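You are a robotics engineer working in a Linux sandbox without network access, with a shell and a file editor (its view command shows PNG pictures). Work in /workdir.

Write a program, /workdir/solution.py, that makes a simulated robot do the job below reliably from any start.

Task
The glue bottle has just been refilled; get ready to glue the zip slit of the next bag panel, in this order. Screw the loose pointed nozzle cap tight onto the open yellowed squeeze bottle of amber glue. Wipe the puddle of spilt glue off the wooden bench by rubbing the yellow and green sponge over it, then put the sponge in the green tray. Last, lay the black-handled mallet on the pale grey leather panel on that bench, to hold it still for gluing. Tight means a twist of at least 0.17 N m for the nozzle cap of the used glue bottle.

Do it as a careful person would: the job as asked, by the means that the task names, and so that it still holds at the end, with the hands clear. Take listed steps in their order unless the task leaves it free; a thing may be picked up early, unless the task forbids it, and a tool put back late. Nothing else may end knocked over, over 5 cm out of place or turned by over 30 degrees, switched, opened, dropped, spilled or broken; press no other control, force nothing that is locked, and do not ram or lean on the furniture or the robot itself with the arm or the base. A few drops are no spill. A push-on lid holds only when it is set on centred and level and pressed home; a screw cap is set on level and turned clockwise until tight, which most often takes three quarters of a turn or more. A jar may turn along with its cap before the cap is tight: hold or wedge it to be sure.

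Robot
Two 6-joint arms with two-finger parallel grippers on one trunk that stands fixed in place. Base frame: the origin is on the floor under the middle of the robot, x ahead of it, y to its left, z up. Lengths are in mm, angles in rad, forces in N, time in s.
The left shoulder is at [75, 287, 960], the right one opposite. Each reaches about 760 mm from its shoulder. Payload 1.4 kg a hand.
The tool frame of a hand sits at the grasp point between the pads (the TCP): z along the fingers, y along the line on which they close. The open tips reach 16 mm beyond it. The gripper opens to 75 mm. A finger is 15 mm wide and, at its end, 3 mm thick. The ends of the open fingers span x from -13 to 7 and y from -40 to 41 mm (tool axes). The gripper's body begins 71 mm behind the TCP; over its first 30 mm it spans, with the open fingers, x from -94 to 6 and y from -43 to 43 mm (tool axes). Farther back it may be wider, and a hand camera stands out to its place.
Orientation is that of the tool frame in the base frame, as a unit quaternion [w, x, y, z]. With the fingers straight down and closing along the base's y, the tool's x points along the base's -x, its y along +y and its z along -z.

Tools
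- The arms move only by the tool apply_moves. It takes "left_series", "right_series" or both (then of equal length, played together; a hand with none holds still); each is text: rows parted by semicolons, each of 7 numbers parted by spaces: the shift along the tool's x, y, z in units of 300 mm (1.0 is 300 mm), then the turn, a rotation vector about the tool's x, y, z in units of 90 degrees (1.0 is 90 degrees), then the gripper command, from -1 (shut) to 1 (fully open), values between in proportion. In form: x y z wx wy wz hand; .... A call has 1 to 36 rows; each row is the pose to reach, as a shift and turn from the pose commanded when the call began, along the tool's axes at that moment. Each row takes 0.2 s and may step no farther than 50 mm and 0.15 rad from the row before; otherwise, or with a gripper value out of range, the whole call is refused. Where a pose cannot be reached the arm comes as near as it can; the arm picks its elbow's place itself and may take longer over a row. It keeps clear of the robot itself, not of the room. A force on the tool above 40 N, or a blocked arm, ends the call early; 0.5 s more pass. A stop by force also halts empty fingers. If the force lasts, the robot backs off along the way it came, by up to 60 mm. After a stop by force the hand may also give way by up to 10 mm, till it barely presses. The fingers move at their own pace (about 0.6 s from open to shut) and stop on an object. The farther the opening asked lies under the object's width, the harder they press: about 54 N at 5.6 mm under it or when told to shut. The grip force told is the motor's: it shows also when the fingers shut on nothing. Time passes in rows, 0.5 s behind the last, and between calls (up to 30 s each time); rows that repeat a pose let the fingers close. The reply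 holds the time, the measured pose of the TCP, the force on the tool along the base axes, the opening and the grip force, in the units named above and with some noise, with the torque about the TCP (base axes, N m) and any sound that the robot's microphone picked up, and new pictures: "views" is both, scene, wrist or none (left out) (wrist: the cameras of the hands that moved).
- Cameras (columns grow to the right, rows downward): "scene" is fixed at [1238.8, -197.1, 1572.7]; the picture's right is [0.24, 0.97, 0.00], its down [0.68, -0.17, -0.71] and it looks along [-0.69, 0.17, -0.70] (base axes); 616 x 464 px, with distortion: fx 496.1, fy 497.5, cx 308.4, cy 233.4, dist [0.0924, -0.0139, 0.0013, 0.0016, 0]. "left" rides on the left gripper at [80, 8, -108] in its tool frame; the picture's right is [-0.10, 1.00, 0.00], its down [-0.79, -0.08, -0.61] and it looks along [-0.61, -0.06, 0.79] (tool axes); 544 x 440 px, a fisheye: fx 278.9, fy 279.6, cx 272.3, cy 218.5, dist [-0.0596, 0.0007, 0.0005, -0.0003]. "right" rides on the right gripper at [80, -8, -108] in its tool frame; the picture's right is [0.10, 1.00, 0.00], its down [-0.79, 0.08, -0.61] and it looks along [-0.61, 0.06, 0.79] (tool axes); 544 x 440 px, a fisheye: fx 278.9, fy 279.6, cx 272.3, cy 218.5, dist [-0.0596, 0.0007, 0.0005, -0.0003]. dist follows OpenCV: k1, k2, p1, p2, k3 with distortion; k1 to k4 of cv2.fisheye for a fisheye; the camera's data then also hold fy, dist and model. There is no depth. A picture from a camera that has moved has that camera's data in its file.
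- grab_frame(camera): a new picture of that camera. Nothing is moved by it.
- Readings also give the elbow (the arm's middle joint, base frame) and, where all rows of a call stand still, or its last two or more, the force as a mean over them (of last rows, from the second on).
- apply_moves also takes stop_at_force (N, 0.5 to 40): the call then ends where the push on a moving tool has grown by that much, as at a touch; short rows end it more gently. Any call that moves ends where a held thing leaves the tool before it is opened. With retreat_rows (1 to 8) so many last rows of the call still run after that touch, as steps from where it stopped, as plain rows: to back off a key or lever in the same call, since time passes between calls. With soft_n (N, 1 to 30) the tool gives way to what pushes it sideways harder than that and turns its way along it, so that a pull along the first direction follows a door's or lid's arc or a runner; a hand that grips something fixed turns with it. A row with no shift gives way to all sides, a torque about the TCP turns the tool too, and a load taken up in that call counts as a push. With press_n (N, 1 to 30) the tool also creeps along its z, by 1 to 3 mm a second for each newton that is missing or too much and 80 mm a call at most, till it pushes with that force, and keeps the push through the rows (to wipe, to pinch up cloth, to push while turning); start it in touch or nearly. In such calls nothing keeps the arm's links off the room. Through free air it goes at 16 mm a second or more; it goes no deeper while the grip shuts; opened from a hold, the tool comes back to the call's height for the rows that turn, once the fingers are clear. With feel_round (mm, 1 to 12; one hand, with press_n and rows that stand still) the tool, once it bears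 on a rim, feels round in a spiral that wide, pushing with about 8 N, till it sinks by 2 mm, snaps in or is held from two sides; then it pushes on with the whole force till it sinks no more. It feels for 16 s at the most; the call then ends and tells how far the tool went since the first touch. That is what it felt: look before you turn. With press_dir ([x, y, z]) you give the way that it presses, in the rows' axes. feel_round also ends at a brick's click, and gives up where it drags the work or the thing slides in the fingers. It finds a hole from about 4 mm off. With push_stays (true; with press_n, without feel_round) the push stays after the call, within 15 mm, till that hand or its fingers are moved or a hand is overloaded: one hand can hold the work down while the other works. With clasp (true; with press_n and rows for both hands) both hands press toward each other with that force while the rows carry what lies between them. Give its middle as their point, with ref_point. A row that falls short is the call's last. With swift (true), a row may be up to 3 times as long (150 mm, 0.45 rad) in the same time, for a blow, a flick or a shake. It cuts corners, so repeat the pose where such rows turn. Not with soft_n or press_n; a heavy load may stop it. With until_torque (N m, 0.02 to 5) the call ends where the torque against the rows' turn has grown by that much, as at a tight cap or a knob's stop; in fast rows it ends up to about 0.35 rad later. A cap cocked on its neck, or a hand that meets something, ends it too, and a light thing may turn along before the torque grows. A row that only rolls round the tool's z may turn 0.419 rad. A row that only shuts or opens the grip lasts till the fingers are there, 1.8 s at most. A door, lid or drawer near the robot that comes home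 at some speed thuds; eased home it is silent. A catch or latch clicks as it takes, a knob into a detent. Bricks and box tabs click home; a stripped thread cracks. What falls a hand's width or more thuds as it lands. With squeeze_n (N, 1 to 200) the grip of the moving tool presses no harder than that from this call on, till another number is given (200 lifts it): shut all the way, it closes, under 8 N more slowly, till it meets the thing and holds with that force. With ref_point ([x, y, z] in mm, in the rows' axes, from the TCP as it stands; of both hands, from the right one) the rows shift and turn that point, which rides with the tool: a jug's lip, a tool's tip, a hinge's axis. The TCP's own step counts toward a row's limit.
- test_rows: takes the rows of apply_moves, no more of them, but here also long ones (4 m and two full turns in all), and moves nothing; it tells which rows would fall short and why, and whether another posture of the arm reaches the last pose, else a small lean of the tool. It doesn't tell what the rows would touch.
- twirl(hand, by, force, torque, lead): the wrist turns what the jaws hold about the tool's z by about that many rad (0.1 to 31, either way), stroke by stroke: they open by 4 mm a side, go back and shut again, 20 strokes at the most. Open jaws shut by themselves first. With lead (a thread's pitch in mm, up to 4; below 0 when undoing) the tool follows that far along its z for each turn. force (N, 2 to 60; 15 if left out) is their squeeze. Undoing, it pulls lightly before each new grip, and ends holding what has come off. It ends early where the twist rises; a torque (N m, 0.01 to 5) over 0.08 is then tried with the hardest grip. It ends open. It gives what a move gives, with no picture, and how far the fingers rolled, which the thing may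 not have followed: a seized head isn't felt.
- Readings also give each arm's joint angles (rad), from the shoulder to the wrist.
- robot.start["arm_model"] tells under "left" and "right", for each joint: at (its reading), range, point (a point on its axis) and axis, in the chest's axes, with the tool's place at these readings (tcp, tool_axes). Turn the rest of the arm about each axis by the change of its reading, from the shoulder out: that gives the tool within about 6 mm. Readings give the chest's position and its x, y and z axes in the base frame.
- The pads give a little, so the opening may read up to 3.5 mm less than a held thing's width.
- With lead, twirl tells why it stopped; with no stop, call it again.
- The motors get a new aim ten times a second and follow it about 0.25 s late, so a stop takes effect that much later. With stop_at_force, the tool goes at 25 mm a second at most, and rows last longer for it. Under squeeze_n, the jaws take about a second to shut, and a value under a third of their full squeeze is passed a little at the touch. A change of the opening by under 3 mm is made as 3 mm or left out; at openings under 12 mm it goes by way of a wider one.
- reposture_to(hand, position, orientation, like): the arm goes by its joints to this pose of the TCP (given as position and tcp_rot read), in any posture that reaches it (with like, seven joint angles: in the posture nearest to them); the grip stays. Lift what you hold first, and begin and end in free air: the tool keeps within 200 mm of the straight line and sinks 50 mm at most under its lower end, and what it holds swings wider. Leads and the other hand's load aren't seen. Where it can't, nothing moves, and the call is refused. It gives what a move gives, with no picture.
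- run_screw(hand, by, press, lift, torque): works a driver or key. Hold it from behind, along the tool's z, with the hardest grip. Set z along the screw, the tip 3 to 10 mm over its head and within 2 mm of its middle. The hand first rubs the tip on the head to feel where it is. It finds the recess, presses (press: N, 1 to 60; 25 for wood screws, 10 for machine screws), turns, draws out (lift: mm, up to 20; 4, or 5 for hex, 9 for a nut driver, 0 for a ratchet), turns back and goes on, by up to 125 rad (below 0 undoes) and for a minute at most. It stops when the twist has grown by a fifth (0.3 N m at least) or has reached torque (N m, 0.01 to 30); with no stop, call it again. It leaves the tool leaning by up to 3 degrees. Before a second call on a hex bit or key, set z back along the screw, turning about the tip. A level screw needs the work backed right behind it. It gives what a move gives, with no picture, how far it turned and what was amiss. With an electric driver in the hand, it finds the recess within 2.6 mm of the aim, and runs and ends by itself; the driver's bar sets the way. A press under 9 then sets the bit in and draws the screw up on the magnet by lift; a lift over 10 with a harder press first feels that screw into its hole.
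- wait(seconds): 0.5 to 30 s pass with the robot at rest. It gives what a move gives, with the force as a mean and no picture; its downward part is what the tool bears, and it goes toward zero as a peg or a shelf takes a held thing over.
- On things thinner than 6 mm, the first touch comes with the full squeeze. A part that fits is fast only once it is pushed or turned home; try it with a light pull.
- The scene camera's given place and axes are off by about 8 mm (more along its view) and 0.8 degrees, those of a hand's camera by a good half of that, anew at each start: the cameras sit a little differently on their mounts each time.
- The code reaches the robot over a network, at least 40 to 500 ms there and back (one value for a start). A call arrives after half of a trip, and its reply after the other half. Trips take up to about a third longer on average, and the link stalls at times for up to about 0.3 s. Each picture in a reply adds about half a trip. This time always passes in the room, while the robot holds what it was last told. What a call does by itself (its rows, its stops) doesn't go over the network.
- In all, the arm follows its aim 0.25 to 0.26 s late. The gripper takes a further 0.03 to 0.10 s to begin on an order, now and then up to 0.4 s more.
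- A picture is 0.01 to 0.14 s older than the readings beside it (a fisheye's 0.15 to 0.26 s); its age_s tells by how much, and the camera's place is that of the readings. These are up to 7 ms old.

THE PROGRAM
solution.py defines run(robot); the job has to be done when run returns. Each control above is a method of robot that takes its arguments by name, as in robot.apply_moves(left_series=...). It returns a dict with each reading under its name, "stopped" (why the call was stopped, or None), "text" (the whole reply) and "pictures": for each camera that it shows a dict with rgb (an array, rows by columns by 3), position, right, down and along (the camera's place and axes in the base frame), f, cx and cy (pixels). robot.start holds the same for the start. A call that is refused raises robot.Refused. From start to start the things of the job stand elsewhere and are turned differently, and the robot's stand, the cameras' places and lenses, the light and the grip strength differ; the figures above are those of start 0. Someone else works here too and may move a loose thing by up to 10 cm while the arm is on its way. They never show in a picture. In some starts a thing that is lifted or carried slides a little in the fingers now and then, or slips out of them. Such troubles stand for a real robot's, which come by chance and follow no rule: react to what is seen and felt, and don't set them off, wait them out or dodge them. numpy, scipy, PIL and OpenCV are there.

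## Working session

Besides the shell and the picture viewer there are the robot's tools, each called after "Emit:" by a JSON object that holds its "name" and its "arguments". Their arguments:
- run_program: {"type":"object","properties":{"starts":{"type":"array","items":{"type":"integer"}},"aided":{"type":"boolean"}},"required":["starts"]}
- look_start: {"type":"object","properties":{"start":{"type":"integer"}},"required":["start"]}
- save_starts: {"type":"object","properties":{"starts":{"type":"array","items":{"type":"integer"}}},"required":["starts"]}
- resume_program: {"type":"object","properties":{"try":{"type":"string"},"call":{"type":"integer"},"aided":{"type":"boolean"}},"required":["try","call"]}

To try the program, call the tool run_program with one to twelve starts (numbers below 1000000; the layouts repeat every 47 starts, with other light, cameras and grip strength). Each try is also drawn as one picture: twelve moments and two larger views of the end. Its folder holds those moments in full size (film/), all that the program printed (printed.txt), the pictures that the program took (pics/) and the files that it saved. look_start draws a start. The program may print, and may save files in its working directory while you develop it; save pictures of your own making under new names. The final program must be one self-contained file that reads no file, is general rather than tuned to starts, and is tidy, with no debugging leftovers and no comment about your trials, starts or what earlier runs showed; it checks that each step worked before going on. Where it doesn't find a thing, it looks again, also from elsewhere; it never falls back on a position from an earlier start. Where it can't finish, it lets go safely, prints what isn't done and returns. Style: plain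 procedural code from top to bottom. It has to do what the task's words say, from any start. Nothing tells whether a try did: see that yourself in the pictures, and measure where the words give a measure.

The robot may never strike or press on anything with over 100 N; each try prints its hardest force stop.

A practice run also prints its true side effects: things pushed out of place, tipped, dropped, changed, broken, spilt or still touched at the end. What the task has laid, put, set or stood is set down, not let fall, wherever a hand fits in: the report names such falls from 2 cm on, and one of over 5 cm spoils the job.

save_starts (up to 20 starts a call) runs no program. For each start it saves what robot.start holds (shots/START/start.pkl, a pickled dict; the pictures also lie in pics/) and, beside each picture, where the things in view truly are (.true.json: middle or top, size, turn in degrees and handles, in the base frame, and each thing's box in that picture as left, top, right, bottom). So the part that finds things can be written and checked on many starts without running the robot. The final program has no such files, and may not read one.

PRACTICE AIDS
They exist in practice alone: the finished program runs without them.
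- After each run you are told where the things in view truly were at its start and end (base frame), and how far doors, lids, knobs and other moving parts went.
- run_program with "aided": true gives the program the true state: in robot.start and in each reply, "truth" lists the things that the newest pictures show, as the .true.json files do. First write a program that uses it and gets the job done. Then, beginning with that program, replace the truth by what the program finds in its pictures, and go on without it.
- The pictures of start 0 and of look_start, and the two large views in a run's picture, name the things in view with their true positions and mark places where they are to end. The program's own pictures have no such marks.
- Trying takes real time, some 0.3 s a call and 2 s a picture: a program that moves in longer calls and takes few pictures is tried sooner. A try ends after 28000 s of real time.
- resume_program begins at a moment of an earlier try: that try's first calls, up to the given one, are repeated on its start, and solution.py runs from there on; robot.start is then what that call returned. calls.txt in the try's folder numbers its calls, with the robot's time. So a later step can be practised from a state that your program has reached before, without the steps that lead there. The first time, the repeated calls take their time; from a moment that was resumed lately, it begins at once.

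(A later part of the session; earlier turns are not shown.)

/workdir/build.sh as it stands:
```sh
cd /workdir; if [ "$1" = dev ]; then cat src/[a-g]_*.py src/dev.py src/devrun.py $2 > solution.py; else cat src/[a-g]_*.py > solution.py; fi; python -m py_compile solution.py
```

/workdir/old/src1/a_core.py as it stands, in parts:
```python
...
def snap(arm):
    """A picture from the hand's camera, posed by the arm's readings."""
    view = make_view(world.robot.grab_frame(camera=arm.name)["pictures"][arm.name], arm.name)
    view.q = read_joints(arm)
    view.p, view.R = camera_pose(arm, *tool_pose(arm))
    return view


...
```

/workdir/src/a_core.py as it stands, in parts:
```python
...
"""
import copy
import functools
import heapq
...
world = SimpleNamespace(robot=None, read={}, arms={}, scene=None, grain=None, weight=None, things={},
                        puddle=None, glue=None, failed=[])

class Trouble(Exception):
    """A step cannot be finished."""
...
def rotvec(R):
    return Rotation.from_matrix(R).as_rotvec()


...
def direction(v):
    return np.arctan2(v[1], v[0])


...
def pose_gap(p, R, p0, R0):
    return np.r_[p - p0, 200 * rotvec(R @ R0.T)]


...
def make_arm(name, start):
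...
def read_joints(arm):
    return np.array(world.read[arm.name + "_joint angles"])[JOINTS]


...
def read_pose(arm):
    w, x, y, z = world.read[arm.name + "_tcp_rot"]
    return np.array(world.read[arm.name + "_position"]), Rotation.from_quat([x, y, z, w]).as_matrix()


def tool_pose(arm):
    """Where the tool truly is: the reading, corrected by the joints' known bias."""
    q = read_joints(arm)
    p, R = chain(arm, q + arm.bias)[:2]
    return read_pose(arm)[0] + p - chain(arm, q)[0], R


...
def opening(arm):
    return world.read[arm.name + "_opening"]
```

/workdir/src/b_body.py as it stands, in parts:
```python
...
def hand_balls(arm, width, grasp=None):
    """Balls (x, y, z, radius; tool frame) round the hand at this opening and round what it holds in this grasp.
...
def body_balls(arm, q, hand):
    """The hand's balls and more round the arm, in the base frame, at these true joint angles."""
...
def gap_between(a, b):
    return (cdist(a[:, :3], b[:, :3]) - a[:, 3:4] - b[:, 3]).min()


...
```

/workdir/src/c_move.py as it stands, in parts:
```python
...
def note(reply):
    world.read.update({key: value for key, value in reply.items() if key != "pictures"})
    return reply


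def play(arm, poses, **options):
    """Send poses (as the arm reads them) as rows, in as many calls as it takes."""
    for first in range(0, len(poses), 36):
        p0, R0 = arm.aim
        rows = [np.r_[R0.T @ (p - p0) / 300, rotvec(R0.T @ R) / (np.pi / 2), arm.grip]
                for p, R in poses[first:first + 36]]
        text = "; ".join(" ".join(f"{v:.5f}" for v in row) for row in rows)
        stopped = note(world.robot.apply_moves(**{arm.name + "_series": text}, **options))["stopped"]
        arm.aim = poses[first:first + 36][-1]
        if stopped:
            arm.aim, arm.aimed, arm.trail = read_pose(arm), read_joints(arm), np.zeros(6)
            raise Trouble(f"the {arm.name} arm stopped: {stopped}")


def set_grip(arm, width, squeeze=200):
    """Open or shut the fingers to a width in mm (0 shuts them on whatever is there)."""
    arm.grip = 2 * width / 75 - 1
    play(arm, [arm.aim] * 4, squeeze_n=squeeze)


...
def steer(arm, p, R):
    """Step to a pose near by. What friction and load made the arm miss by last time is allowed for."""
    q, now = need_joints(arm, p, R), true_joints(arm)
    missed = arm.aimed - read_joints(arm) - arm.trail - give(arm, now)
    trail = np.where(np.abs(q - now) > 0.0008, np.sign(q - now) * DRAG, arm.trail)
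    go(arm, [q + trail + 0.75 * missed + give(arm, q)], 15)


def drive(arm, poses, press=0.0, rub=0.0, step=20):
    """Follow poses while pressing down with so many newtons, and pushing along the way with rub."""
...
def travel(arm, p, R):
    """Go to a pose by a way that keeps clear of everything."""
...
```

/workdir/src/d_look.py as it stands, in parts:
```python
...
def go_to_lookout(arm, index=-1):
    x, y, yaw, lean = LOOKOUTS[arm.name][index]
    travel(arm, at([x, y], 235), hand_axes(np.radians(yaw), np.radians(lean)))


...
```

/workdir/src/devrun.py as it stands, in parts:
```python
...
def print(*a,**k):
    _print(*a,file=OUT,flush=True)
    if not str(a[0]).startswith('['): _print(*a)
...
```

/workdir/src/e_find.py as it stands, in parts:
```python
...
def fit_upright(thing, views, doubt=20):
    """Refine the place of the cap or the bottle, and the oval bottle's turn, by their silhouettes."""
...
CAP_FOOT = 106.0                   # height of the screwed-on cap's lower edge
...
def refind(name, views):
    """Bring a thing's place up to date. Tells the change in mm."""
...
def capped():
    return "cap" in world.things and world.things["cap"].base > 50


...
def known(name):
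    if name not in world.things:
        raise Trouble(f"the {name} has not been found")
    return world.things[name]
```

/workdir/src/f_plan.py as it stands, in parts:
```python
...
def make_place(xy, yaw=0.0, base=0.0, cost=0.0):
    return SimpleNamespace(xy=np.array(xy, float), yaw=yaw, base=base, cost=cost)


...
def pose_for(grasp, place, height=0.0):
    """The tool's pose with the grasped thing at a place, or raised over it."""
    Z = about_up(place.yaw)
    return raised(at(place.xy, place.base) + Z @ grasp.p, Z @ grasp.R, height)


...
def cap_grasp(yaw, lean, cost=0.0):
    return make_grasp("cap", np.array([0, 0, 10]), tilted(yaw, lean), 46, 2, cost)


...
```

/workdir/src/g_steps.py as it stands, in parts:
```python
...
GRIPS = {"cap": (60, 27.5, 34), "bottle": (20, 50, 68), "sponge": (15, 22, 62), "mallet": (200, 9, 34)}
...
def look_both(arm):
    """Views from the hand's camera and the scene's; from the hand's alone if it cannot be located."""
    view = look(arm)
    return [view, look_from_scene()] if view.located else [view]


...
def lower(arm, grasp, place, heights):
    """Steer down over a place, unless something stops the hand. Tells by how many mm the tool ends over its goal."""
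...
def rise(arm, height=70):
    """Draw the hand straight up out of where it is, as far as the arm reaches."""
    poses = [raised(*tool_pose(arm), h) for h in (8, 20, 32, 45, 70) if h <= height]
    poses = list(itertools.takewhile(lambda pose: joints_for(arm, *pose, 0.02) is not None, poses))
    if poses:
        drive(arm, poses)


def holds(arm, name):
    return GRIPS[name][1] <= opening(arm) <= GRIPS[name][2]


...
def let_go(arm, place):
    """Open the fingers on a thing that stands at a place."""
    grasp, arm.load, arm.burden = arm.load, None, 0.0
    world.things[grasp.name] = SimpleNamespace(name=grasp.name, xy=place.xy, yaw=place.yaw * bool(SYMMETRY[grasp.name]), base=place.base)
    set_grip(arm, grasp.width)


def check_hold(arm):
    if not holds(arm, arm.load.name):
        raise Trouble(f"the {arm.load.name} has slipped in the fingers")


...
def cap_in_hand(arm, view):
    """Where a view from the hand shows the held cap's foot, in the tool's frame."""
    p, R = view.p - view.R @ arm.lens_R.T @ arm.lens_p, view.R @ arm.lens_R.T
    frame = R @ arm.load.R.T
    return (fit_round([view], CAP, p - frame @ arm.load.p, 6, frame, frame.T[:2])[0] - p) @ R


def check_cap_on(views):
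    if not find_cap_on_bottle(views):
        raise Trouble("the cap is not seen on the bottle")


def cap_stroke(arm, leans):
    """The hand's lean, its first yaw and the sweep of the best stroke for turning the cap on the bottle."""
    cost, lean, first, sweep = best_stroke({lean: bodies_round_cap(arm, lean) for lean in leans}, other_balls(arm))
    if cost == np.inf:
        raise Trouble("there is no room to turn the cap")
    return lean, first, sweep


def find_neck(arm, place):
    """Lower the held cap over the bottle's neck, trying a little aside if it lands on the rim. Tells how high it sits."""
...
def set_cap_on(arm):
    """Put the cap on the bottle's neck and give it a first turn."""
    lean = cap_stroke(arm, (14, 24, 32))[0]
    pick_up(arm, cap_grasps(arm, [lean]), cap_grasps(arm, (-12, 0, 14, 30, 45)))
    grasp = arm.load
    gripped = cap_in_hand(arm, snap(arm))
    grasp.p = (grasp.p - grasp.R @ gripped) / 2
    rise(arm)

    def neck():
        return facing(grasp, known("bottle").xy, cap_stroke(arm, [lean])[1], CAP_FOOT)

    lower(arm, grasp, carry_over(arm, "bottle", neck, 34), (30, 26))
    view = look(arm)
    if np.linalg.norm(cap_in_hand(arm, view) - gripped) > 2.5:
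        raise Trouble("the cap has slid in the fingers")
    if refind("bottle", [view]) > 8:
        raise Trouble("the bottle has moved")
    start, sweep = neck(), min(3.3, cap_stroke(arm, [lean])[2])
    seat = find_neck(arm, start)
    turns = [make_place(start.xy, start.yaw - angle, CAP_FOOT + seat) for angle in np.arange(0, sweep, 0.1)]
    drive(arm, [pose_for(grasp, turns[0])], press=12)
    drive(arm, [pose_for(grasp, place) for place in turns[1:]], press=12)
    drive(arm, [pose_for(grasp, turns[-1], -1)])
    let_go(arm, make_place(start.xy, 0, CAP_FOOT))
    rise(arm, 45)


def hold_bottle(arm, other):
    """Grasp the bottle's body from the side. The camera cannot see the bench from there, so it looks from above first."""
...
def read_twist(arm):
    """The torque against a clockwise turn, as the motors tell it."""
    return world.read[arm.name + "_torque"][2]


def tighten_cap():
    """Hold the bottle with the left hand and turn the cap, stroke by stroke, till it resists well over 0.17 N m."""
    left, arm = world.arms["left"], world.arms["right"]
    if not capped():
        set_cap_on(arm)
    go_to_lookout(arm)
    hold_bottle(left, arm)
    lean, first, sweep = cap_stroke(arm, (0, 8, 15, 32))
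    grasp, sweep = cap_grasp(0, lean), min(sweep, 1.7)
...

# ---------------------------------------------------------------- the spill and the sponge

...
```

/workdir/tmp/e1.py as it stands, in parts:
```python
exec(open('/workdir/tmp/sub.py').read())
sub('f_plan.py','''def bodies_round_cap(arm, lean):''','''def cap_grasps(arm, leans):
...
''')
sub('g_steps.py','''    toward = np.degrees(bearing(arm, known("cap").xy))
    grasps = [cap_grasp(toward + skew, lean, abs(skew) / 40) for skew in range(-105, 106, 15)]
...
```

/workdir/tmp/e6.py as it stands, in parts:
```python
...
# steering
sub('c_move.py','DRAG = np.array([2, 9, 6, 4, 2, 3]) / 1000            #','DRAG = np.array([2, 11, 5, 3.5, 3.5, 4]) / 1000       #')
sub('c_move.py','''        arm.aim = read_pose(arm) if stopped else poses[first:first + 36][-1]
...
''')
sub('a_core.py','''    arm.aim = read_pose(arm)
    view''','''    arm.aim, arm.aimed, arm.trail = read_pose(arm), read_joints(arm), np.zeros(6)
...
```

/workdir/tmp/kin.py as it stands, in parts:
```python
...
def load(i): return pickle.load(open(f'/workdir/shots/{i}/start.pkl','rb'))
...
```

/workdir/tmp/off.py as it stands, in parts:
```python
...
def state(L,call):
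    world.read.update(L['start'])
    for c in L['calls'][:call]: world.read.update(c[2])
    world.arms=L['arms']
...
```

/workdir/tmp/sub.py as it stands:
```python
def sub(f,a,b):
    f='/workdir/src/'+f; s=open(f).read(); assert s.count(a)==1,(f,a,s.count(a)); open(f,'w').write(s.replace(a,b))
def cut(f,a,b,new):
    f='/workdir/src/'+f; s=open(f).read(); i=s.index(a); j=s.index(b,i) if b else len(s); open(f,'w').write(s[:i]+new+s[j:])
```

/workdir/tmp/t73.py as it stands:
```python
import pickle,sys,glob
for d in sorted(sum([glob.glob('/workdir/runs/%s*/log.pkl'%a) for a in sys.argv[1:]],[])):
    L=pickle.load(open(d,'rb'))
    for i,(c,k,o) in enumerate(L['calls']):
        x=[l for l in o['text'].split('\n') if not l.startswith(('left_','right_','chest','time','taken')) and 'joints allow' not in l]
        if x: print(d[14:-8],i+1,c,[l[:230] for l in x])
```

```bash
cd /workdir && cat > tmp/t74.py <<'E'
exec(open('/workdir/tmp/off.py').read())
import re
for d in sorted(sum([glob.glob('/workdir/runs/%s*/log.pkl'%a) for a in sys.argv[1:]],[])):
    run=d[14:-8]; L=pickle.load(open(d,'rb')); txt=open(d[:-7]+'out.txt').read()
    cs=[int(c) for c in re.findall(r'\[(\d+)\] read_twist',txt)]
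    if not cs: continue
    cs=[c for c in cs if c<cs[0]+100]
    world.arms=L['arms']; r,l=world.arms['right'],world.arms['left']; out=[]
    for c in range(cs[0],cs[-1]+1):
        state(L,c)
        g=[gap_between(body_balls(r,read_joints(r)+k*r.bias,hand_balls(r,opening(r)))[20:],body_balls(l,read_joints(l)+k*l.bias,hand_balls(l,63))) for k in (0,1)]
        g2=gap_between(body_balls(r,read_joints(r),hand_balls(r,opening(r))),body_balls(l,read_joints(l),hand_balls(l,63)))
        out.append((g2,g[0],g[1],c,np.degrees(direction(-read_pose(r)[1][:,0])),'short' in L['calls'][c-1][2]['text']))
    o=np.array(out); print(run,'min read %.0f true %.0f'%(o[:,0].min(),o[:,2].min()),'yaws %.0f %.0f'%(o[:,4].max(),o[:,4].min()),'at min',o[o[:,0].argmin(),3:5],o[o[:,5]>0][:,:5].round(0).tolist())
E
python tmp/t74.py 028 029 030
```

```text
028_start188 min read 1 true -3 yaws 78 28 at min [80.   28.11] []
028_start194 min read -1 true -6 yaws 35 -26 at min [83.   33.97] []
028_start198 min read -8 true -4 yaws 28 -33 at min [133.   -23.92] [[-5.0, 3.0, 6.0, 108.0, -33.0]]
028_start210 min read -2 true -4 yaws 42 -8 at min [88.    4.58] []
028_start215 min read 3 true -2 yaws 71 31 at min [160.    30.98] []
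028_start217 min read 1 true -4 yaws 32 -39 at min [ 79.   -21.24] []
029_start246 min read -7 true 2 yaws -1 -60 at min [ 93.   -45.43] []
029_start257 min read -4 true -5 yaws 41 -19 at min [76.   11.01] []
029_start262 min read 7 true -2 yaws 72 31 at min [122.   31.7] []
029_start263 min read -4 true -2 yaws 32 -28 at min [76.    1.94] [[1.0, 3.0, 7.0, 116.0, -28.0]]
029_start281 min read -5 true -6 yaws 32 -28 at min [142.   -27.98] []
030_start20 min read -1 true 1 yaws -59 -119 at min [ 96.   -74.15] []
030_start38 min read -15 true -5 yaws 40 -77 at min [137.    28.24] [[0.0, 13.0, 12.0, 110.0, -55.0], [0.0, 13.0, 12.0, 111.0, -55.0], [0.0, 13.0, 12.0, 112.0, -55.0]]
```

```bash
cd /workdir && cat > src/hook2.py <<'E'
def brief(o): return {k:v for k,v in o.items() if k not in('pictures','truth') and not k.startswith(('left_','right_','chest')) and k!='text'},[l for l in o['text'].split('\n') if not l.startswith(('left_','right_','chest','time','taken'))]
def _run(robot):
    world.robot=robot; start=robot.start; note(start)
    world.arms = {name: make_arm(name, start) for name in ("left", "right")}
    R=world.arms['right']; go_to_lookout(R,0)
    rows='; '.join('0 %.3f 0 0 0 0 1'%(k*0.1) for k in range(1,10))
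    print('T1',brief(robot.test_rows(right_series=rows)))
    print('T2',brief(robot.test_rows(right_series='0 0.01 0 0 0 0 1')))
    print('T3',brief(robot.test_rows(right_series='0 0 0 0 0 2 1; 0 0 0 0 0 0 1;0 0 0 0 0 -2 1')))
    def rp(p,Q):
        x,y,z,w=Rotation.from_matrix(Q).as_quat()
        o=note(robot.reposture_to(hand='right',position=[float(c) for c in p],orientation=[w,x,y,z],like=world.read['right_joint angles'])); print('RP',brief(o)); print('  gap',pose_gap(*read_pose(R),p,Q))
    print('before',pose_gap(*read_pose(R),*R.aim),world.read['time_s'])
    rp(*R.aim); rp(*read_pose(R)); R.aim=read_pose(R)
    for d in ([30,0,0],[-30,0,0],[0,0,0]):
        play(R,[(R.aim[0]+d,R.aim[1])]*3); print('play',pose_gap(*read_pose(R),*R.aim))
    p,Q=R.aim
    o=note(robot.apply_moves(right_series=rows)); print('A',brief(o),read_pose(R)[0]-p)
    try: rp(*read_pose(R))
    except robot.Refused as e: print('refused',e)
    try: rp(p,Q)
    except robot.Refused as e: print('refused',e)
    R.aim=(p,Q)
    for d in ([30,0,0],[-30,0,0]):
        play(R,[(R.aim[0]+d,R.aim[1])]*3); print('play',pose_gap(*read_pose(R),*R.aim))
E
sh build.sh dev src/hook2.py && echo ok
```

```text
ok
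```

Emit:
{"name": "run_program", "arguments": {"starts": [0], "aided": true}}

```text
start 0: the program ran to its end; ended at 18 s after 14 calls; force stops 0; side effects: sponge was laid on the spill, not wiped over it; picture: runs/031_start0/film.png
truly, at the start (base frame, mm): used glue bottle middle [550.0, -141.0, 819.0], turned 105.0 degrees; sponge middle [460.0, 117.0, 776.0]; tray for finished tags top [506.0, 354.0, 763.0], turned -68.0 degrees; two-faced mallet middle [715.0, -285.0, 772.0], turned -160.0 degrees; top panel of the left pile middle [700.0, 14.0, 763.0], its own corners [[661.0, 128.0, 764.0], [599.0, -53.0, 762.0], [724.0, -96.0, 763.0], [786.0, 86.0, 762.0]], 100% lying open; nozzle cap of the used glue bottle middle [490.0, -310.0, 793.0], turned -90.0 degrees; tray for finished tags middle [506.0, 354.0, 772.0], turned -68.0 degrees
truly, at the end (base frame, mm): used glue bottle middle [550.0, -141.0, 819.0], turned 105.0 degrees; sponge middle [460.0, 117.0, 776.0]; tray for finished tags top [506.0, 354.0, 763.0], turned -68.0 degrees; two-faced mallet middle [715.0, -285.0, 772.0], turned -160.0 degrees; top panel of the left pile middle [700.0, 14.0, 763.0], its own corners [[661.0, 128.0, 764.0], [599.0, -53.0, 762.0], [724.0, -96.0, 763.0], [786.0, 86.0, 762.0]], 100% lying open; nozzle cap of the used glue bottle middle [490.0, -310.0, 793.0], turned -90.0 degrees; tray for finished tags middle [506.0, 354.0, 772.0], turned -68.0 degrees
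T1 ({'stopped': None, 'right hand would fall short': 'row 3, 4, 5, 6, 7, 8, 9 (row 3: the arm would meet the other arm; short by 12.0 mm and 0.0 rad; no clear posture reaches the last pose from here)'}, ['right hand would fall short: row 3, 4, 5, 6, 7, 8, 9 (row 3: the arm would meet the other arm; short by 12.0 mm and 0.0 rad; no clear posture reaches the last pose from here)'])
T2 ({'stopped': None, 'every row is in reach': ''}, ['every row is in reach'])
T3 ({'stopped': None, 'right hand would fall short': 'row 1, 2, 3 (row 1: joint 6 at its end (1 is at the shoulder); short by 2.0 mm and 1.065 rad; no clear posture reaches the last pose from here)'}, ['right hand would fall short: row 1, 2, 3 (row 1: joint 6 at its end (1 is at the shoulder); short by 2.0 mm and 1.065 rad; no clear posture reaches the last pose from here)'])
before [-3.42 -1.96  1.8   1.39  0.78 -1.6 ] 3.4
RP ({'stopped': None, 'time_s': 5.5}, [])
  gap [-3.42 -1.86  1.8   1.39  0.78 -1.6 ]
RP ({'stopped': None, 'time_s': 6.6}, [])
  gap [ 0.   -0.2   0.1   0.04  0.01 -0.39]
play [-2.4   0.    2.3  -0.01 -1.63 -0.47]
play [ 1.6   0.   -3.6  -0.97  2.23  0.8 ]
play [ 1.5   0.2  -3.1  -0.89  1.84  0.79]
A ({'stopped': None, 'time_s': 12.3, 'right hand out of reach, approached as far as the arm can': 'row 3 (row 3: the arm would meet the other arm; short by 13.0 mm and 0.0 rad)', "right joints allow a turn about the tool's z of": [1.571, 0.0]}, ['right hand out of reach, approached as far as the arm can: row 3 (row 3: the arm would meet the other arm; short by 13.0 mm and 0.0 rad)', "right joints allow a turn about the tool's z of: [1.571, 0.0]"]) [-30.9  61.6   4.4]
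RP ({'stopped': None, 'time_s': 13.5}, [])
  gap [-0.2  -0.9   0.3  -0.78 -0.17 -0.08]
RP ({'stopped': None, 'time_s': 14.6}, [])
  gap [ 1.2   0.7  -3.5  -2.33  1.57 -0.62]
play [-1.8  -0.7   3.5  -0.4  -1.71 -0.51]
play [ 2.1  -1.7  -3.4  -1.64  1.72  0.24]
```

```bash
cd /workdir && cat > tmp/e2.py <<'E'
exec(open('/workdir/tmp/sub.py').read())
cut('c_move.py','def play(','def set_grip(','''def anchor(arm):
    """After a move that ended early, make the pose that the arm has got to its commanded one."""
    arm.aim, arm.aimed, arm.trail = read_pose(arm), read_joints(arm), np.zeros(6)
    with contextlib.suppress(world.robot.Refused):
        note(world.robot.reposture_to(hand=arm.name, position=world.read[arm.name + "_position"],
                                      orientation=world.read[arm.name + "_tcp_rot"],
                                      like=world.read[arm.name + "_joint angles"]))


def play(arm, poses, **options):
    """Send poses (as the arm reads them) as rows, in as many calls as it takes."""
    for first in range(0, len(poses), 36):
        (p0, R0), part = arm.aim, poses[first:first + 36]
        rows = [np.r_[R0.T @ (p - p0) / 300, rotvec(R0.T @ R) / (np.pi / 2), arm.grip] for p, R in part]
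        text = "; ".join(" ".join(f"{v:.5f}" for v in row) for row in rows)
        reply = note(world.robot.apply_moves(**{arm.name + "_series": text}, **options))
        arm.aim = part[-1]
        if reply["stopped"] or "out of reach" in reply["text"]:
            anchor(arm)
            if reply["stopped"] or np.linalg.norm(pose_gap(*arm.aim, *poses[-1])) > 70:
                raise Trouble(f"the {arm.name} arm stopped: {reply['stopped'] or 'it could get no farther'}")


''')
sub('a_core.py','import copy\n','import contextlib\nimport copy\n')
sub('a_core.py','puddle=None, glue=None, failed=[])','puddle=None, glue=None, failed=[], screwed=0.0)')
sub('g_steps.py','''    gripped = cap_in_hand(arm, snap(arm))
    grasp.p = (grasp.p - grasp.R @ gripped) / 2
    rise(arm)

''','''    gripped = cap_in_hand(arm, snap(arm))
    grasp.p = (grasp.p - grasp.R @ gripped) / 2
    rise(arm)

    def check_grasp(view):
        check_hold(arm)
        if np.linalg.norm(cap_in_hand(arm, view) - gripped) > 2.5:
            raise Trouble("the cap has slid in the fingers")

''')
sub('g_steps.py','''    if np.linalg.norm(cap_in_hand(arm, view) - gripped) > 2.5:
        raise Trouble("the cap has slid in the fingers")
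    if refind''','''    check_grasp(view)
    if refind''')
sub('g_steps.py','''    seat = find_neck(arm, start)
''','''    seat = find_neck(arm, start)
    check_grasp(snap(arm))
''')
sub('g_steps.py','''    let_go(arm, make_place(start.xy, 0, CAP_FOOT))
''','''    let_go(arm, make_place(start.xy, 0, CAP_FOOT))
    world.screwed = sweep
''')
cut('g_steps.py','def tighten_cap(','# ---------------------------------------------------------------- the spill','''def screw_down(arm):
    """Turn the cap on the held bottle, stroke by stroke, till it resists with well over 0.17 N m."""
    lean, first, sweep = cap_stroke(arm, (0, 8, 15, 32))
    grasp, sweep, cap = cap_grasp(0, lean), min(sweep, 1.7), known("cap")

    def pose(angle, height=0.0):
        return pose_for(grasp, make_place(cap.xy, first - angle, CAP_FOOT), height)

    def swing(start, end, press=0.0):
        drive(arm, [pose(a) for a in np.linspace(start, end, 2 + int(abs(end - start) / 0.11))[1:]], press)

    def regrip(start, end):
        drive(arm, [pose(start)])
        set_grip(arm, 40)
        swing(start, end)
        steer(arm, *pose(end))
        set_grip(arm, 0, GRIPS["cap"][0])
        if not holds(arm, "cap"):
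            raise Trouble("the fingers did not close properly on the cap")

    set_grip(arm, grasp.width)
    travel(arm, *pose(0, 34))
    fit_upright(cap, look_both(arm), 8)
    lower(arm, grasp, make_place(cap.xy, first, CAP_FOOT), (24, 14, 6, 0, 0))
    twists = []
    for start in np.arange(4) * sweep / 4:
        swing(start, start + sweep / 4)
        twists.append(read_twist(arm))
    angle, turned, twist = sweep, 0.0, 0.0
    while twist < 0.25:
        if turned > 4 * np.pi:
            raise Trouble("the cap turns without getting tight")
        if angle > sweep - 0.04:
            regrip(angle, 0)
            angle = 0.0
        step = min(0.3 if twist < 0.06 else 0.12 if twist < 0.15 else 0.05, 0.1 + turned, sweep - angle)
        swing(angle, angle + step, press=5)
        angle, turned, world.screwed = angle + step, turned + step, world.screwed + step
        twists.append(read_twist(arm))
        twist = twists[-1] - np.median(twists)
    if world.screwed < 1.5 * np.pi:
        while world.screwed > -1:
            regrip(angle, sweep)
            swing(sweep, 0)
            angle, world.screwed = 0.0, world.screwed - sweep
        world.screwed = 0.0
        raise Trouble("the cap jammed too early and has been undone")
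    drive(arm, [tool_pose(arm)])
    set_grip(arm, grasp.width)
    rise(arm, 32)


def tighten_cap():
    """Set the cap on with the right hand, and screw it down while the left one holds the bottle."""
    left, right = world.arms["left"], world.arms["right"]
    if not capped():
        set_cap_on(right)
    go_to_lookout(right)
    hold_bottle(left, right)
    screw_down(right)
    set_grip(left, 75)
    go_to_lookout(right)
    rise(left)
    go_to_lookout(left, 0)
    views = look_both(left)
    refind("bottle", views)
    check_cap_on(views)


''')
E
python tmp/e2.py; sh build.sh dev && echo ok
```

```text
ok
```

Emit:
{"name": "run_program", "arguments": {"starts": [302,303,320,294,295,296]}}

```text
start 302: the program ran to its end; ended at 470 s after 268 calls; force stops 0; side effects: none; picture: runs/032_start302/film.png
truly, at the start (base frame, mm): used glue bottle middle [508.0, -322.0, 819.0], turned -116.0 degrees; sponge middle [425.0, 82.0, 776.0]; tray for finished tags top [460.0, 318.0, 763.0], turned -118.0 degrees; two-faced mallet middle [736.0, -406.0, 772.0], turned 95.0 degrees; top panel of the left pile middle [650.0, -36.0, 763.0], its own corners [[611.0, 78.0, 764.0], [549.0, -103.0, 762.0], [674.0, -146.0, 763.0], [736.0, 36.0, 762.0]], 100% lying open; nozzle cap of the used glue bottle middle [440.0, -360.0, 793.0], turned -90.0 degrees; tray for finished tags middle [460.0, 318.0, 772.0], turned -118.0 degrees; glue brush middle [485.0, -776.0, 765.0], turned -87.0 degrees
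truly, at the end (base frame, mm): used glue bottle middle [509.0, -323.0, 819.0], turned -119.0 degrees; sponge middle [455.0, 318.0, 780.0]; tray for finished tags top [460.0, 318.0, 763.0], turned -118.0 degrees; two-faced mallet middle [642.0, -5.0, 773.0], turned 161.0 degrees; top panel of the left pile middle [650.0, -36.0, 761.0], its own corners [[611.0, 79.0, 761.0], [549.0, -103.0, 761.0], [674.0, -146.0, 761.0], [736.0, 36.0, 761.0]], 100% lying open; nozzle cap of the used glue bottle middle [509.0, -323.0, 898.0], turned -157.0 degrees; tray for finished tags middle [460.0, 318.0, 772.0], turned -118.0 degrees; glue brush middle [485.0, -776.0, 765.0], turned -87.0 degrees; pencil middle [730.0, 360.0, 764.0], turned -80.0 degrees
Done: cap tight, spill wiped, sponge in the tray, mallet on the panel.

start 303: the program ran to its end; ended at 448 s after 246 calls; force stops 0; side effects: none; picture: runs/032_start303/film.png
truly, at the start (base frame, mm): used glue bottle middle [447.0, -188.0, 819.0], turned 108.0 degrees; sponge middle [443.0, 177.0, 776.0]; tray for finished tags top [430.0, 407.0, 763.0], turned 90.0 degrees; two-faced mallet middle [751.0, -195.0, 772.0], turned 85.0 degrees; top panel of the left pile middle [650.0, 64.0, 763.0], its own corners [[611.0, 178.0, 764.0], [549.0, -3.0, 762.0], [674.0, -46.0, 763.0], [736.0, 136.0, 762.0]], 100% lying open; nozzle cap of the used glue bottle middle [440.0, -260.0, 793.0], turned -90.0 degrees; glue brush middle [485.0, -676.0, 765.0], turned -87.0 degrees; lid of the glue pot middle [510.0, -750.0, 818.0], turned -90.0 degrees; glue pot middle [510.0, -750.0, 791.0], turned -90.0 degrees; tray for finished tags middle [430.0, 407.0, 772.0], turned 90.0 degrees
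truly, at the end (base frame, mm): used glue bottle middle [447.0, -191.0, 819.0], turned 106.0 degrees; sponge middle [429.0, 406.0, 780.0]; tray for finished tags top [430.0, 407.0, 763.0], turned 90.0 degrees; two-faced mallet middle [643.0, 87.0, 773.0], turned 153.0 degrees; top panel of the left pile middle [650.0, 63.0, 761.0], its own corners [[610.0, 178.0, 762.0], [548.0, -3.0, 761.0], [673.0, -46.0, 761.0], [736.0, 135.0, 761.0]], 100% lying open; tray for finished tags middle [430.0, 407.0, 772.0], turned 90.0 degrees; nozzle cap of the used glue bottle middle [447.0, -191.0, 898.0], turned -154.0 degrees; glue brush middle [485.0, -676.0, 765.0], turned -87.0 degrees; lid of the glue pot middle [510.0, -750.0, 818.0], turned -90.0 degrees; glue pot middle [510.0, -750.0, 791.0], turned -90.0 degrees; nozzle cap of the new glue bottle middle [650.0, -750.0, 898.0], turned -70.0 degrees; crepe rubber block middle [690.0, -670.0, 769.0], turned -70.0 degrees; pencil middle [730.0, 460.0, 764.0], turned -80.0 degrees; new glue bottle middle [650.0, -750.0, 819.0], turned -70.0 degrees; blunt bone folder middle [770.0, -529.0, 763.0], turned -78.0 degrees; steel star stamp middle [480.0, -819.0, 767.0], turned -90.0 degrees
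Done: cap tight, spill wiped, sponge in the tray, mallet on the panel.

start 320: the program ran to its end; ended at 627 s after 356 calls; force stops 0; side effects: sponge was laid on the spill, not wiped over it; picture: runs/032_start320/film.png
truly, at the start (base frame, mm): used glue bottle middle [434.0, -238.0, 819.0], turned -147.0 degrees; sponge middle [474.0, 135.0, 776.0]; tray for finished tags top [537.0, 417.0, 763.0], turned 122.0 degrees; two-faced mallet middle [653.0, -306.0, 772.0], turned -56.0 degrees; top panel of the left pile middle [650.0, 14.0, 763.0], its own corners [[611.0, 128.0, 764.0], [549.0, -53.0, 762.0], [674.0, -96.0, 763.0], [736.0, 86.0, 762.0]], 100% lying open; nozzle cap of the used glue bottle middle [440.0, -310.0, 793.0], turned -90.0 degrees; glue brush middle [485.0, -726.0, 765.0], turned -87.0 degrees; tray for finished tags middle [537.0, 417.0, 772.0], turned 122.0 degrees; lid of the glue pot middle [510.0, -800.0, 818.0], turned -90.0 degrees
truly, at the end (base frame, mm): used glue bottle middle [435.0, -237.0, 819.0], turned -150.0 degrees; sponge middle [474.0, 135.0, 776.0]; tray for finished tags top [537.0, 417.0, 763.0], turned 122.0 degrees; two-faced mallet middle [653.0, -306.0, 772.0], turned -56.0 degrees; top panel of the left pile middle [650.0, 14.0, 763.0], its own corners [[611.0, 128.0, 764.0], [549.0, -53.0, 762.0], [674.0, -96.0, 763.0], [736.0, 86.0, 762.0]], 100% lying open; nozzle cap of the used glue bottle middle [435.0, -237.0, 900.0], turned 49.0 degrees; tray for finished tags middle [537.0, 417.0, 772.0], turned 122.0 degrees; glue brush middle [485.0, -726.0, 765.0], turned -87.0 degrees; lid of the glue pot middle [510.0, -800.0, 818.0], turned -90.0 degrees; pencil middle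 [730.0, 410.0, 764.0], turned -80.0 degrees; glue pot middle [510.0, -800.0, 791.0], turned -90.0 degrees
the right arm stopped: it could get no farther; trying again
the right arm stopped: it could get no farther; trying again
the right arm stopped: it could get no farther; trying again
the right arm stopped: it could get no farther; trying again
the right arm stopped: it could get no farther; giving up
Stopped because the right arm stopped: it could get no farther. Not done: screwing the cap tight, wiping up the glue, putting the sponge in the tray, laying the mallet on the panel.

start 294: the program ran to its end; ended at 393 s after 227 calls; force stops 0; side effects: none; picture: runs/032_start294/film.png
truly, at the start (base frame, mm): used glue bottle middle [404.0, -259.0, 819.0], turned -19.0 degrees; sponge middle [492.0, 64.0, 776.0]; tray for finished tags top [507.0, 261.0, 763.0], turned 61.0 degrees; two-faced mallet middle [717.0, -301.0, 772.0], turned 127.0 degrees; top panel of the left pile middle [650.0, -36.0, 763.0], its own corners [[611.0, 78.0, 764.0], [549.0, -103.0, 762.0], [674.0, -146.0, 763.0], [736.0, 36.0, 762.0]], 100% lying open; nozzle cap of the used glue bottle middle [440.0, -360.0, 793.0], turned -90.0 degrees; tray for finished tags middle [507.0, 261.0, 772.0], turned 61.0 degrees
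truly, at the end (base frame, mm): used glue bottle middle [403.0, -264.0, 819.0], turned -28.0 degrees; sponge middle [506.0, 262.0, 780.0]; tray for finished tags top [507.0, 261.0, 763.0], turned 61.0 degrees; two-faced mallet middle [640.0, -14.0, 773.0], turned 161.0 degrees; top panel of the left pile middle [651.0, -36.0, 761.0], its own corners [[611.0, 78.0, 761.0], [549.0, -103.0, 761.0], [675.0, -145.0, 761.0], [736.0, 36.0, 761.0]], 100% lying open; nozzle cap of the used glue bottle middle [403.0, -264.0, 898.0], turned -153.0 degrees; tray for finished tags middle [507.0, 261.0, 772.0], turned 61.0 degrees; glue brush middle [485.0, -776.0, 765.0], turned -87.0 degrees; pencil middle [730.0, 360.0, 764.0], turned -80.0 degrees
Done: cap tight, spill wiped, sponge in the tray, mallet on the panel.

start 295: the program ran to its end; ended at 432 s after 226 calls; force stops 0; side effects: none; picture: runs/032_start295/film.png
truly, at the start (base frame, mm): used glue bottle middle [389.0, -231.0, 819.0], turned 10.0 degrees; sponge middle [479.0, 224.0, 776.0]; tray for finished tags top [516.0, 416.0, 763.0], turned -92.0 degrees; two-faced mallet middle [647.0, -332.0, 772.0], turned -34.0 degrees; top panel of the left pile middle [650.0, 14.0, 763.0], its own corners [[611.0, 128.0, 764.0], [549.0, -53.0, 762.0], [674.0, -96.0, 763.0], [736.0, 86.0, 762.0]], 100% lying open; nozzle cap of the used glue bottle middle [440.0, -310.0, 793.0], turned -90.0 degrees; glue brush middle [485.0, -726.0, 765.0], turned -87.0 degrees; tray for finished tags middle [516.0, 416.0, 772.0], turned -92.0 degrees; lid of the glue pot middle [510.0, -800.0, 818.0], turned -90.0 degrees
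truly, at the end (base frame, mm): used glue bottle middle [386.0, -233.0, 819.0], turned 8.0 degrees; sponge middle [514.0, 416.0, 780.0]; tray for finished tags top [516.0, 416.0, 763.0], turned -92.0 degrees; two-faced mallet middle [591.0, -7.0, 773.0], turned -34.0 degrees; top panel of the left pile middle [652.0, 15.0, 761.0], its own corners [[612.0, 130.0, 762.0], [551.0, -52.0, 761.0], [677.0, -94.0, 761.0], [738.0, 88.0, 761.0]], 100% lying open; nozzle cap of the used glue bottle middle [386.0, -233.0, 898.0], turned -154.0 degrees; tray for finished tags middle [516.0, 416.0, 772.0], turned -92.0 degrees; glue brush middle [485.0, -726.0, 765.0], turned -87.0 degrees; lid of the glue pot middle [510.0, -800.0, 818.0], turned -90.0 degrees; pencil middle [730.0, 410.0, 764.0], turned -80.0 degrees; glue pot middle [510.0, -800.0, 791.0], turned -90.0 degrees; nozzle cap of the new glue bottle middle [650.0, -800.0, 898.0], turned -70.0 degrees
truly, parts that move: drying fan speed dial turns from 0 (shut) to 120 (open) degrees: 0 at the start, 0 to 0 on the way, 0 at the end
Done: cap tight, spill wiped, sponge in the tray, mallet on the panel.

start 296: the program ran to its end; ended at 717 s after 310 calls; force stops 0; side effects: sponge was laid on the spill, not wiped over it; picture: runs/032_start296/film.png
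truly, at the start (base frame, mm): used glue bottle middle [456.0, -46.0, 819.0], turned 175.0 degrees; sponge middle [418.0, 196.0, 776.0]; tray for finished tags top [575.0, 428.0, 763.0], turned 49.0 degrees; two-faced mallet middle [618.0, -212.0, 772.0], turned -129.0 degrees; top panel of the left pile middle [650.0, 64.0, 763.0], its own corners [[611.0, 178.0, 764.0], [549.0, -3.0, 762.0], [674.0, -46.0, 763.0], [736.0, 136.0, 762.0]], 100% lying open; nozzle cap of the used glue bottle middle [440.0, -260.0, 793.0], turned -90.0 degrees
truly, at the end (base frame, mm): used glue bottle middle [461.0, -41.0, 819.0], turned 172.0 degrees; sponge middle [418.0, 196.0, 776.0]; tray for finished tags top [575.0, 428.0, 763.0], turned 49.0 degrees; two-faced mallet middle [618.0, -212.0, 772.0], turned -129.0 degrees; top panel of the left pile middle [650.0, 64.0, 763.0], its own corners [[611.0, 178.0, 764.0], [549.0, -3.0, 762.0], [674.0, -46.0, 763.0], [736.0, 136.0, 762.0]], 100% lying open; nozzle cap of the used glue bottle middle [461.0, -41.0, 901.0], turned 110.0 degrees
the right arm stopped: it could get no farther; trying again
the right arm stopped: it could get no farther; trying again
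the right arm stopped: it could get no farther; trying again
the fingers did not close properly on the cap; trying again
the right arm stopped: it could get no farther; giving up
Stopped because the right hand finds no clear way to [ 400. -440.  995.]. Not done: screwing the cap tight, wiping up the glue, putting the sponge in the tray, laying the mallet on the panel.
```

```bash
cd /workdir; python tmp/t73.py 032 | cut -c1-250 | sed 's/right hand out of reach, approached as far as the arm can: //' | head -50; for s in 320 296; do grep "read_twist\|hold_bottle\|trying\|lower right" runs/032_start$s/out.txt | sed 's/ G([^)]*)//' | cut -c1-130 | sed -n 7,34p; done
```

```text
032_start296 98 apply_moves ['row 8 (row 8: the arm would meet the other arm; short by 1.0 mm and 0.122 rad)']
032_start296 146 apply_moves ['row 3 (row 3: the arm would meet the other arm; short by 1.0 mm and 0.052 rad)']
032_start296 147 apply_moves ['row 1 (row 1: the arm would meet the other arm; short by 5.0 mm and 0.122 rad)']
032_start296 200 apply_moves ['row 7 (row 7: the arm would meet the other arm; short by 1.0 mm and 0.122 rad)']
032_start296 301 apply_moves ['row 1 (row 1: the arm would meet the other arm; short by 1.0 mm and 0.087 rad)']
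032_start296 302 apply_moves ['row 1 (row 1: the arm would meet the other arm; short by 3.0 mm and 0.105 rad)']
032_start320 118 apply_moves ['row 3 (row 3: the arm would meet the other arm; short by 1.0 mm and 0.07 rad)']
032_start320 169 apply_moves ['row 1 (row 1: the arm would meet the other arm; short by 0.0 mm and 0.105 rad)']
032_start320 230 apply_moves ['row 3 (row 3: the arm would meet the other arm; short by 1.0 mm and 0.14 rad)']
032_start320 232 apply_moves ['row 1 (row 1: the arm would meet the other arm; short by 4.0 mm and 0.105 rad)']
032_start320 283 apply_moves ['row 1 (row 1: the arm would meet the other arm; short by 1.0 mm and 0.105 rad)']
032_start320 285 apply_moves ['row 1 (row 1: the arm would meet the other arm; short by 13.0 mm and 0.017 rad)']
032_start320 345 apply_moves ['row 1 (row 1: the arm would meet the other arm; short by 2.0 mm and 0.105 rad)']
[71] lower right P([ 425.4 -250.2] 111 b106) [22, 18, 15, 2] -> 9.77 tcp[ 431.9 -253.6  134. ] op30.2 F[2.2, 0.6, 8.7]  
[79] lower right P([ 424.2 -246.4] 111 b106) [22, 18, 15, 2] -> 2.43 tcp[ 425.1 -253.   126.6] op30.2 F[-2.0, 0.7, 4.3]  
[102] hold_bottle left right -> None tcp[ 419.3 -235.3   84. ] op64.4 F[0.0, 0.0, 2.2] 1.9s
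[111] lower right P([ 426.3 -244.8] 18 b106) [24, 14, 6, 0, 0] -> -0.26 tcp[ 423.6 -245.4  123.7] op46.4 F[4.2, 0.6, 0.0]  
[112] read_twist  -> 0.01 yaw -6 tcp[ 424.3 -243.5  124.5] op46.4 F[1.9, 0.8, -0.5] 
[113] read_twist  -> 0.03 yaw -31 tcp[ 424.1 -243.4  122.8] op46.4 F[4.2, 0.7, -0.4] 
[114] read_twist  -> 0.07 yaw -55 tcp[ 425.1 -242.2  122.3] op46.4 F[6.9, -0.3, -0.4] 
[115] read_twist  -> 0.04 yaw -79 tcp[ 425.9 -241.6  122.7] op46.4 F[4.3, 0.7, 0.0] 
the right arm stopped: it could get no farther; trying again
[156] hold_bottle left right -> None tcp[ 419.1 -236.4   85. ] op64.4 F[0.7, -1.1, 0.5] 1.8s
[165] lower right P([ 425.8 -245.2] 18 b106) [24, 14, 6, 0, 0] -> -1.67 tcp[ 422.6 -246.5  122.3] op46.4 F[-5.2, -1.9, -1.0]  
[166] read_twist  -> 0.05 yaw -6 tcp[ 422.4 -244.5  122.5] op46.4 F[2.3, 0.8, -1.0] 
[167] read_twist  -> 0.01 yaw -31 tcp[ 423.  -244.3  122.9] op46.4 F[4.3, 1.3, 0.0] 
[168] read_twist  -> 0.00 yaw -53 tcp[ 423.7 -242.8  122.6] op46.4 F[8.5, 1.4, -0.2] 
the right arm stopped: it could get no farther; trying again
[206] hold_bottle left right -> None tcp[ 420.6 -234.2   84.4] op64.4 F[-2.3, 3.5, 1.2] 1.8s
[215] lower right P([ 426.7 -244.6] 18 b106) [24, 14, 6, 0, 0] -> 0.79 tcp[ 424.4 -245.9  124.8] op46.4 F[-1.1, -0.6, 1.7]  
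[216] read_twist  -> -0.02 yaw -6 tcp[ 423.4 -246.   126. ] op46.4 F[-3.3, -1.4, -2.1] 
[217] read_twist  -> 0.06 yaw -30 tcp[ 425.1 -243.3  126.7] op46.4 F[4.7, 0.8, -0.4] 
[218] read_twist  -> 0.01 yaw -55 tcp[ 425.3 -242.5  126. ] op46.4 F[4.7, 0.6, -1.2] 
[219] read_twist  -> 0.02 yaw -79 tcp[ 427.7 -242.3  127.8] op46.4 F[4.4, 0.1, 0.0] 
[225] read_twist  -> 0.09 yaw 13 tcp[ 423.9 -246.7  125.3] op30.2 F[-6.5, -0.9, 2.0] 
[226] read_twist  -> 0.06 yaw 6 tcp[ 424.4 -246.   125.2] op30.2 F[-1.0, -0.6, 3.8] 
[227] read_twist  -> 0.07 yaw -11 tcp[ 424.6 -245.3  125.2] op30.2 F[4.1, 1.6, 4.0] 
[228] read_twist  -> 0.06 yaw -28 tcp[ 424.8 -244.4  124.9] op30.2 F[3.4, 0.9, 3.0] 
[229] read_twist  -> 0.07 yaw -46 tcp[ 425.3 -243.6  124.6] op30.2 F[3.9, 0.4, 3.0] 
[231] read_twist  -> -0.01 yaw -55 tcp[ 425.4 -242.6  124.5] op30.2 F[-2.0, -0.3, -0.6] 
the right arm stopped: it could get no farther; trying again
[82] hold_bottle left right -> None tcp[438.5 -50.4  83.9] op59.0 F[-1.1, 1.5, 1.6] 2.4s
[91] lower right P([446.2 -61.2] -8 b106) [24, 14, 6, 0, 0] -> -0.60 tcp[435.8 -64.9 123.4] op46.2 F[3.6, 0.6, 0.5]  
[92] read_twist  -> 0.04 yaw -28 tcp[443.5 -58.9 121.4] op46.2 F[9.1, 5.6, 1.4] 
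[93] read_twist  -> 0.03 yaw -48 tcp[442.5 -57.7 124.6] op46.2 F[4.5, 3.4, -0.3] 
[94] read_twist  -> -0.02 yaw -68 tcp[444.5 -57.7 121.9] op46.2 F[5.7, 4.0, 0.3] 
[95] read_twist  -> 0.01 yaw -88 tcp[446.4 -58.5 121.3] op46.2 F[3.9, 1.8, 0.3] 
the right arm stopped: it could get no farther; trying again
[135] hold_bottle left right -> None tcp[437.7 -52.1  86.2] op59.0 F[-0.1, 0.3, 1.0] 2.2s
[144] lower right P([445.9 -62. ] -8 b106) [24, 14, 6, 0, 0] -> -3.73 tcp[440.4 -63.6 120.3] op46.2 F[-5.9, -4.0, -1.1]  
[145] read_twist  -> 0.03 yaw -28 tcp[443.4 -61.7 117.7] op46.2 F[5.9, 3.5, 0.0] 
[146] read_twist  -> 0.05 yaw -40 tcp[442.9 -61.2 118.3] op46.2 F[8.9, 4.4, 1.4] 
the right arm stopped: it could get no farther; trying again
[184] hold_bottle left right -> None tcp[439.6 -50.3  83.6] op58.6 F[-1.3, 0.4, 1.0] 2.4s
[193] lower right P([448.3 -60.3] -18 b106) [24, 14, 6, 0, 0] -> -2.10 tcp[446.8 -59.2 121.9] op46.2 F[-7.4, -3.5, -2.0]  
[194] read_twist  -> 0.04 yaw -36 tcp[448.  -57.6 126.9] op46.2 F[5.3, 4.2, 0.3] 
[195] read_twist  -> 0.04 yaw -54 tcp[449.1 -57.3 127.2] op46.2 F[5.6, 3.6, 0.5] 
[196] read_twist  -> 0.01 yaw -71 tcp[449.2 -56.6 127.1] op46.2 F[5.8, 4.4, 0.0] 
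[197] read_twist  -> -0.03 yaw -89 tcp[450.6 -58.1 126.3] op46.2 F[1.1, 1.1, -1.2] 
the right arm stopped: it could get no farther; trying again
[237] hold_bottle left right -> None tcp[440.1 -51.4  83.9] op59.0 F[-0.2, -0.1, 1.3] 2.4s
[244] lower right P([447.5 -60. ] -18 b106) [24, 14, 6, 0, 0] -> 15.46 tcp[443.7 -61.2 139.5] op46.2 F[6.7, 3.8, 3.2]  
[245] read_twist  -> 0.11 yaw -36 tcp[444.5 -62.7 136.7] op46.2 F[-8.6, -5.4, 1.8] 
[246] read_twist  -> 0.09 yaw -53 tcp[444.5 -64.9 135.8] op46.4 F[5.5, 1.6, 6.2] 
[247] read_twist  -> 0.14 yaw -71 tcp[443.7 -67.5 134.6] op46.4 F[-2.2, -3.4, 5.0] 
[248] read_twist  -> 0.07 yaw -88 tcp[443.4 -69.5 134.2] op46.2 F[3.7, 0.4, 5.9] 
the fingers did not close properly on the cap; trying again
[290] hold_bottle left right -> None tcp[442.4 -47.8  84.7] op58.6 F[-0.6, 0.0, 0.4] 2.1s
[299] lower right P([450.6 -56.3] -28 b106) [24, 14, 6, 0, 0] -> -1.01 tcp[448.  -56.6 123. ] op46.2 F[-6.8, -4.0, -0.2]  
```

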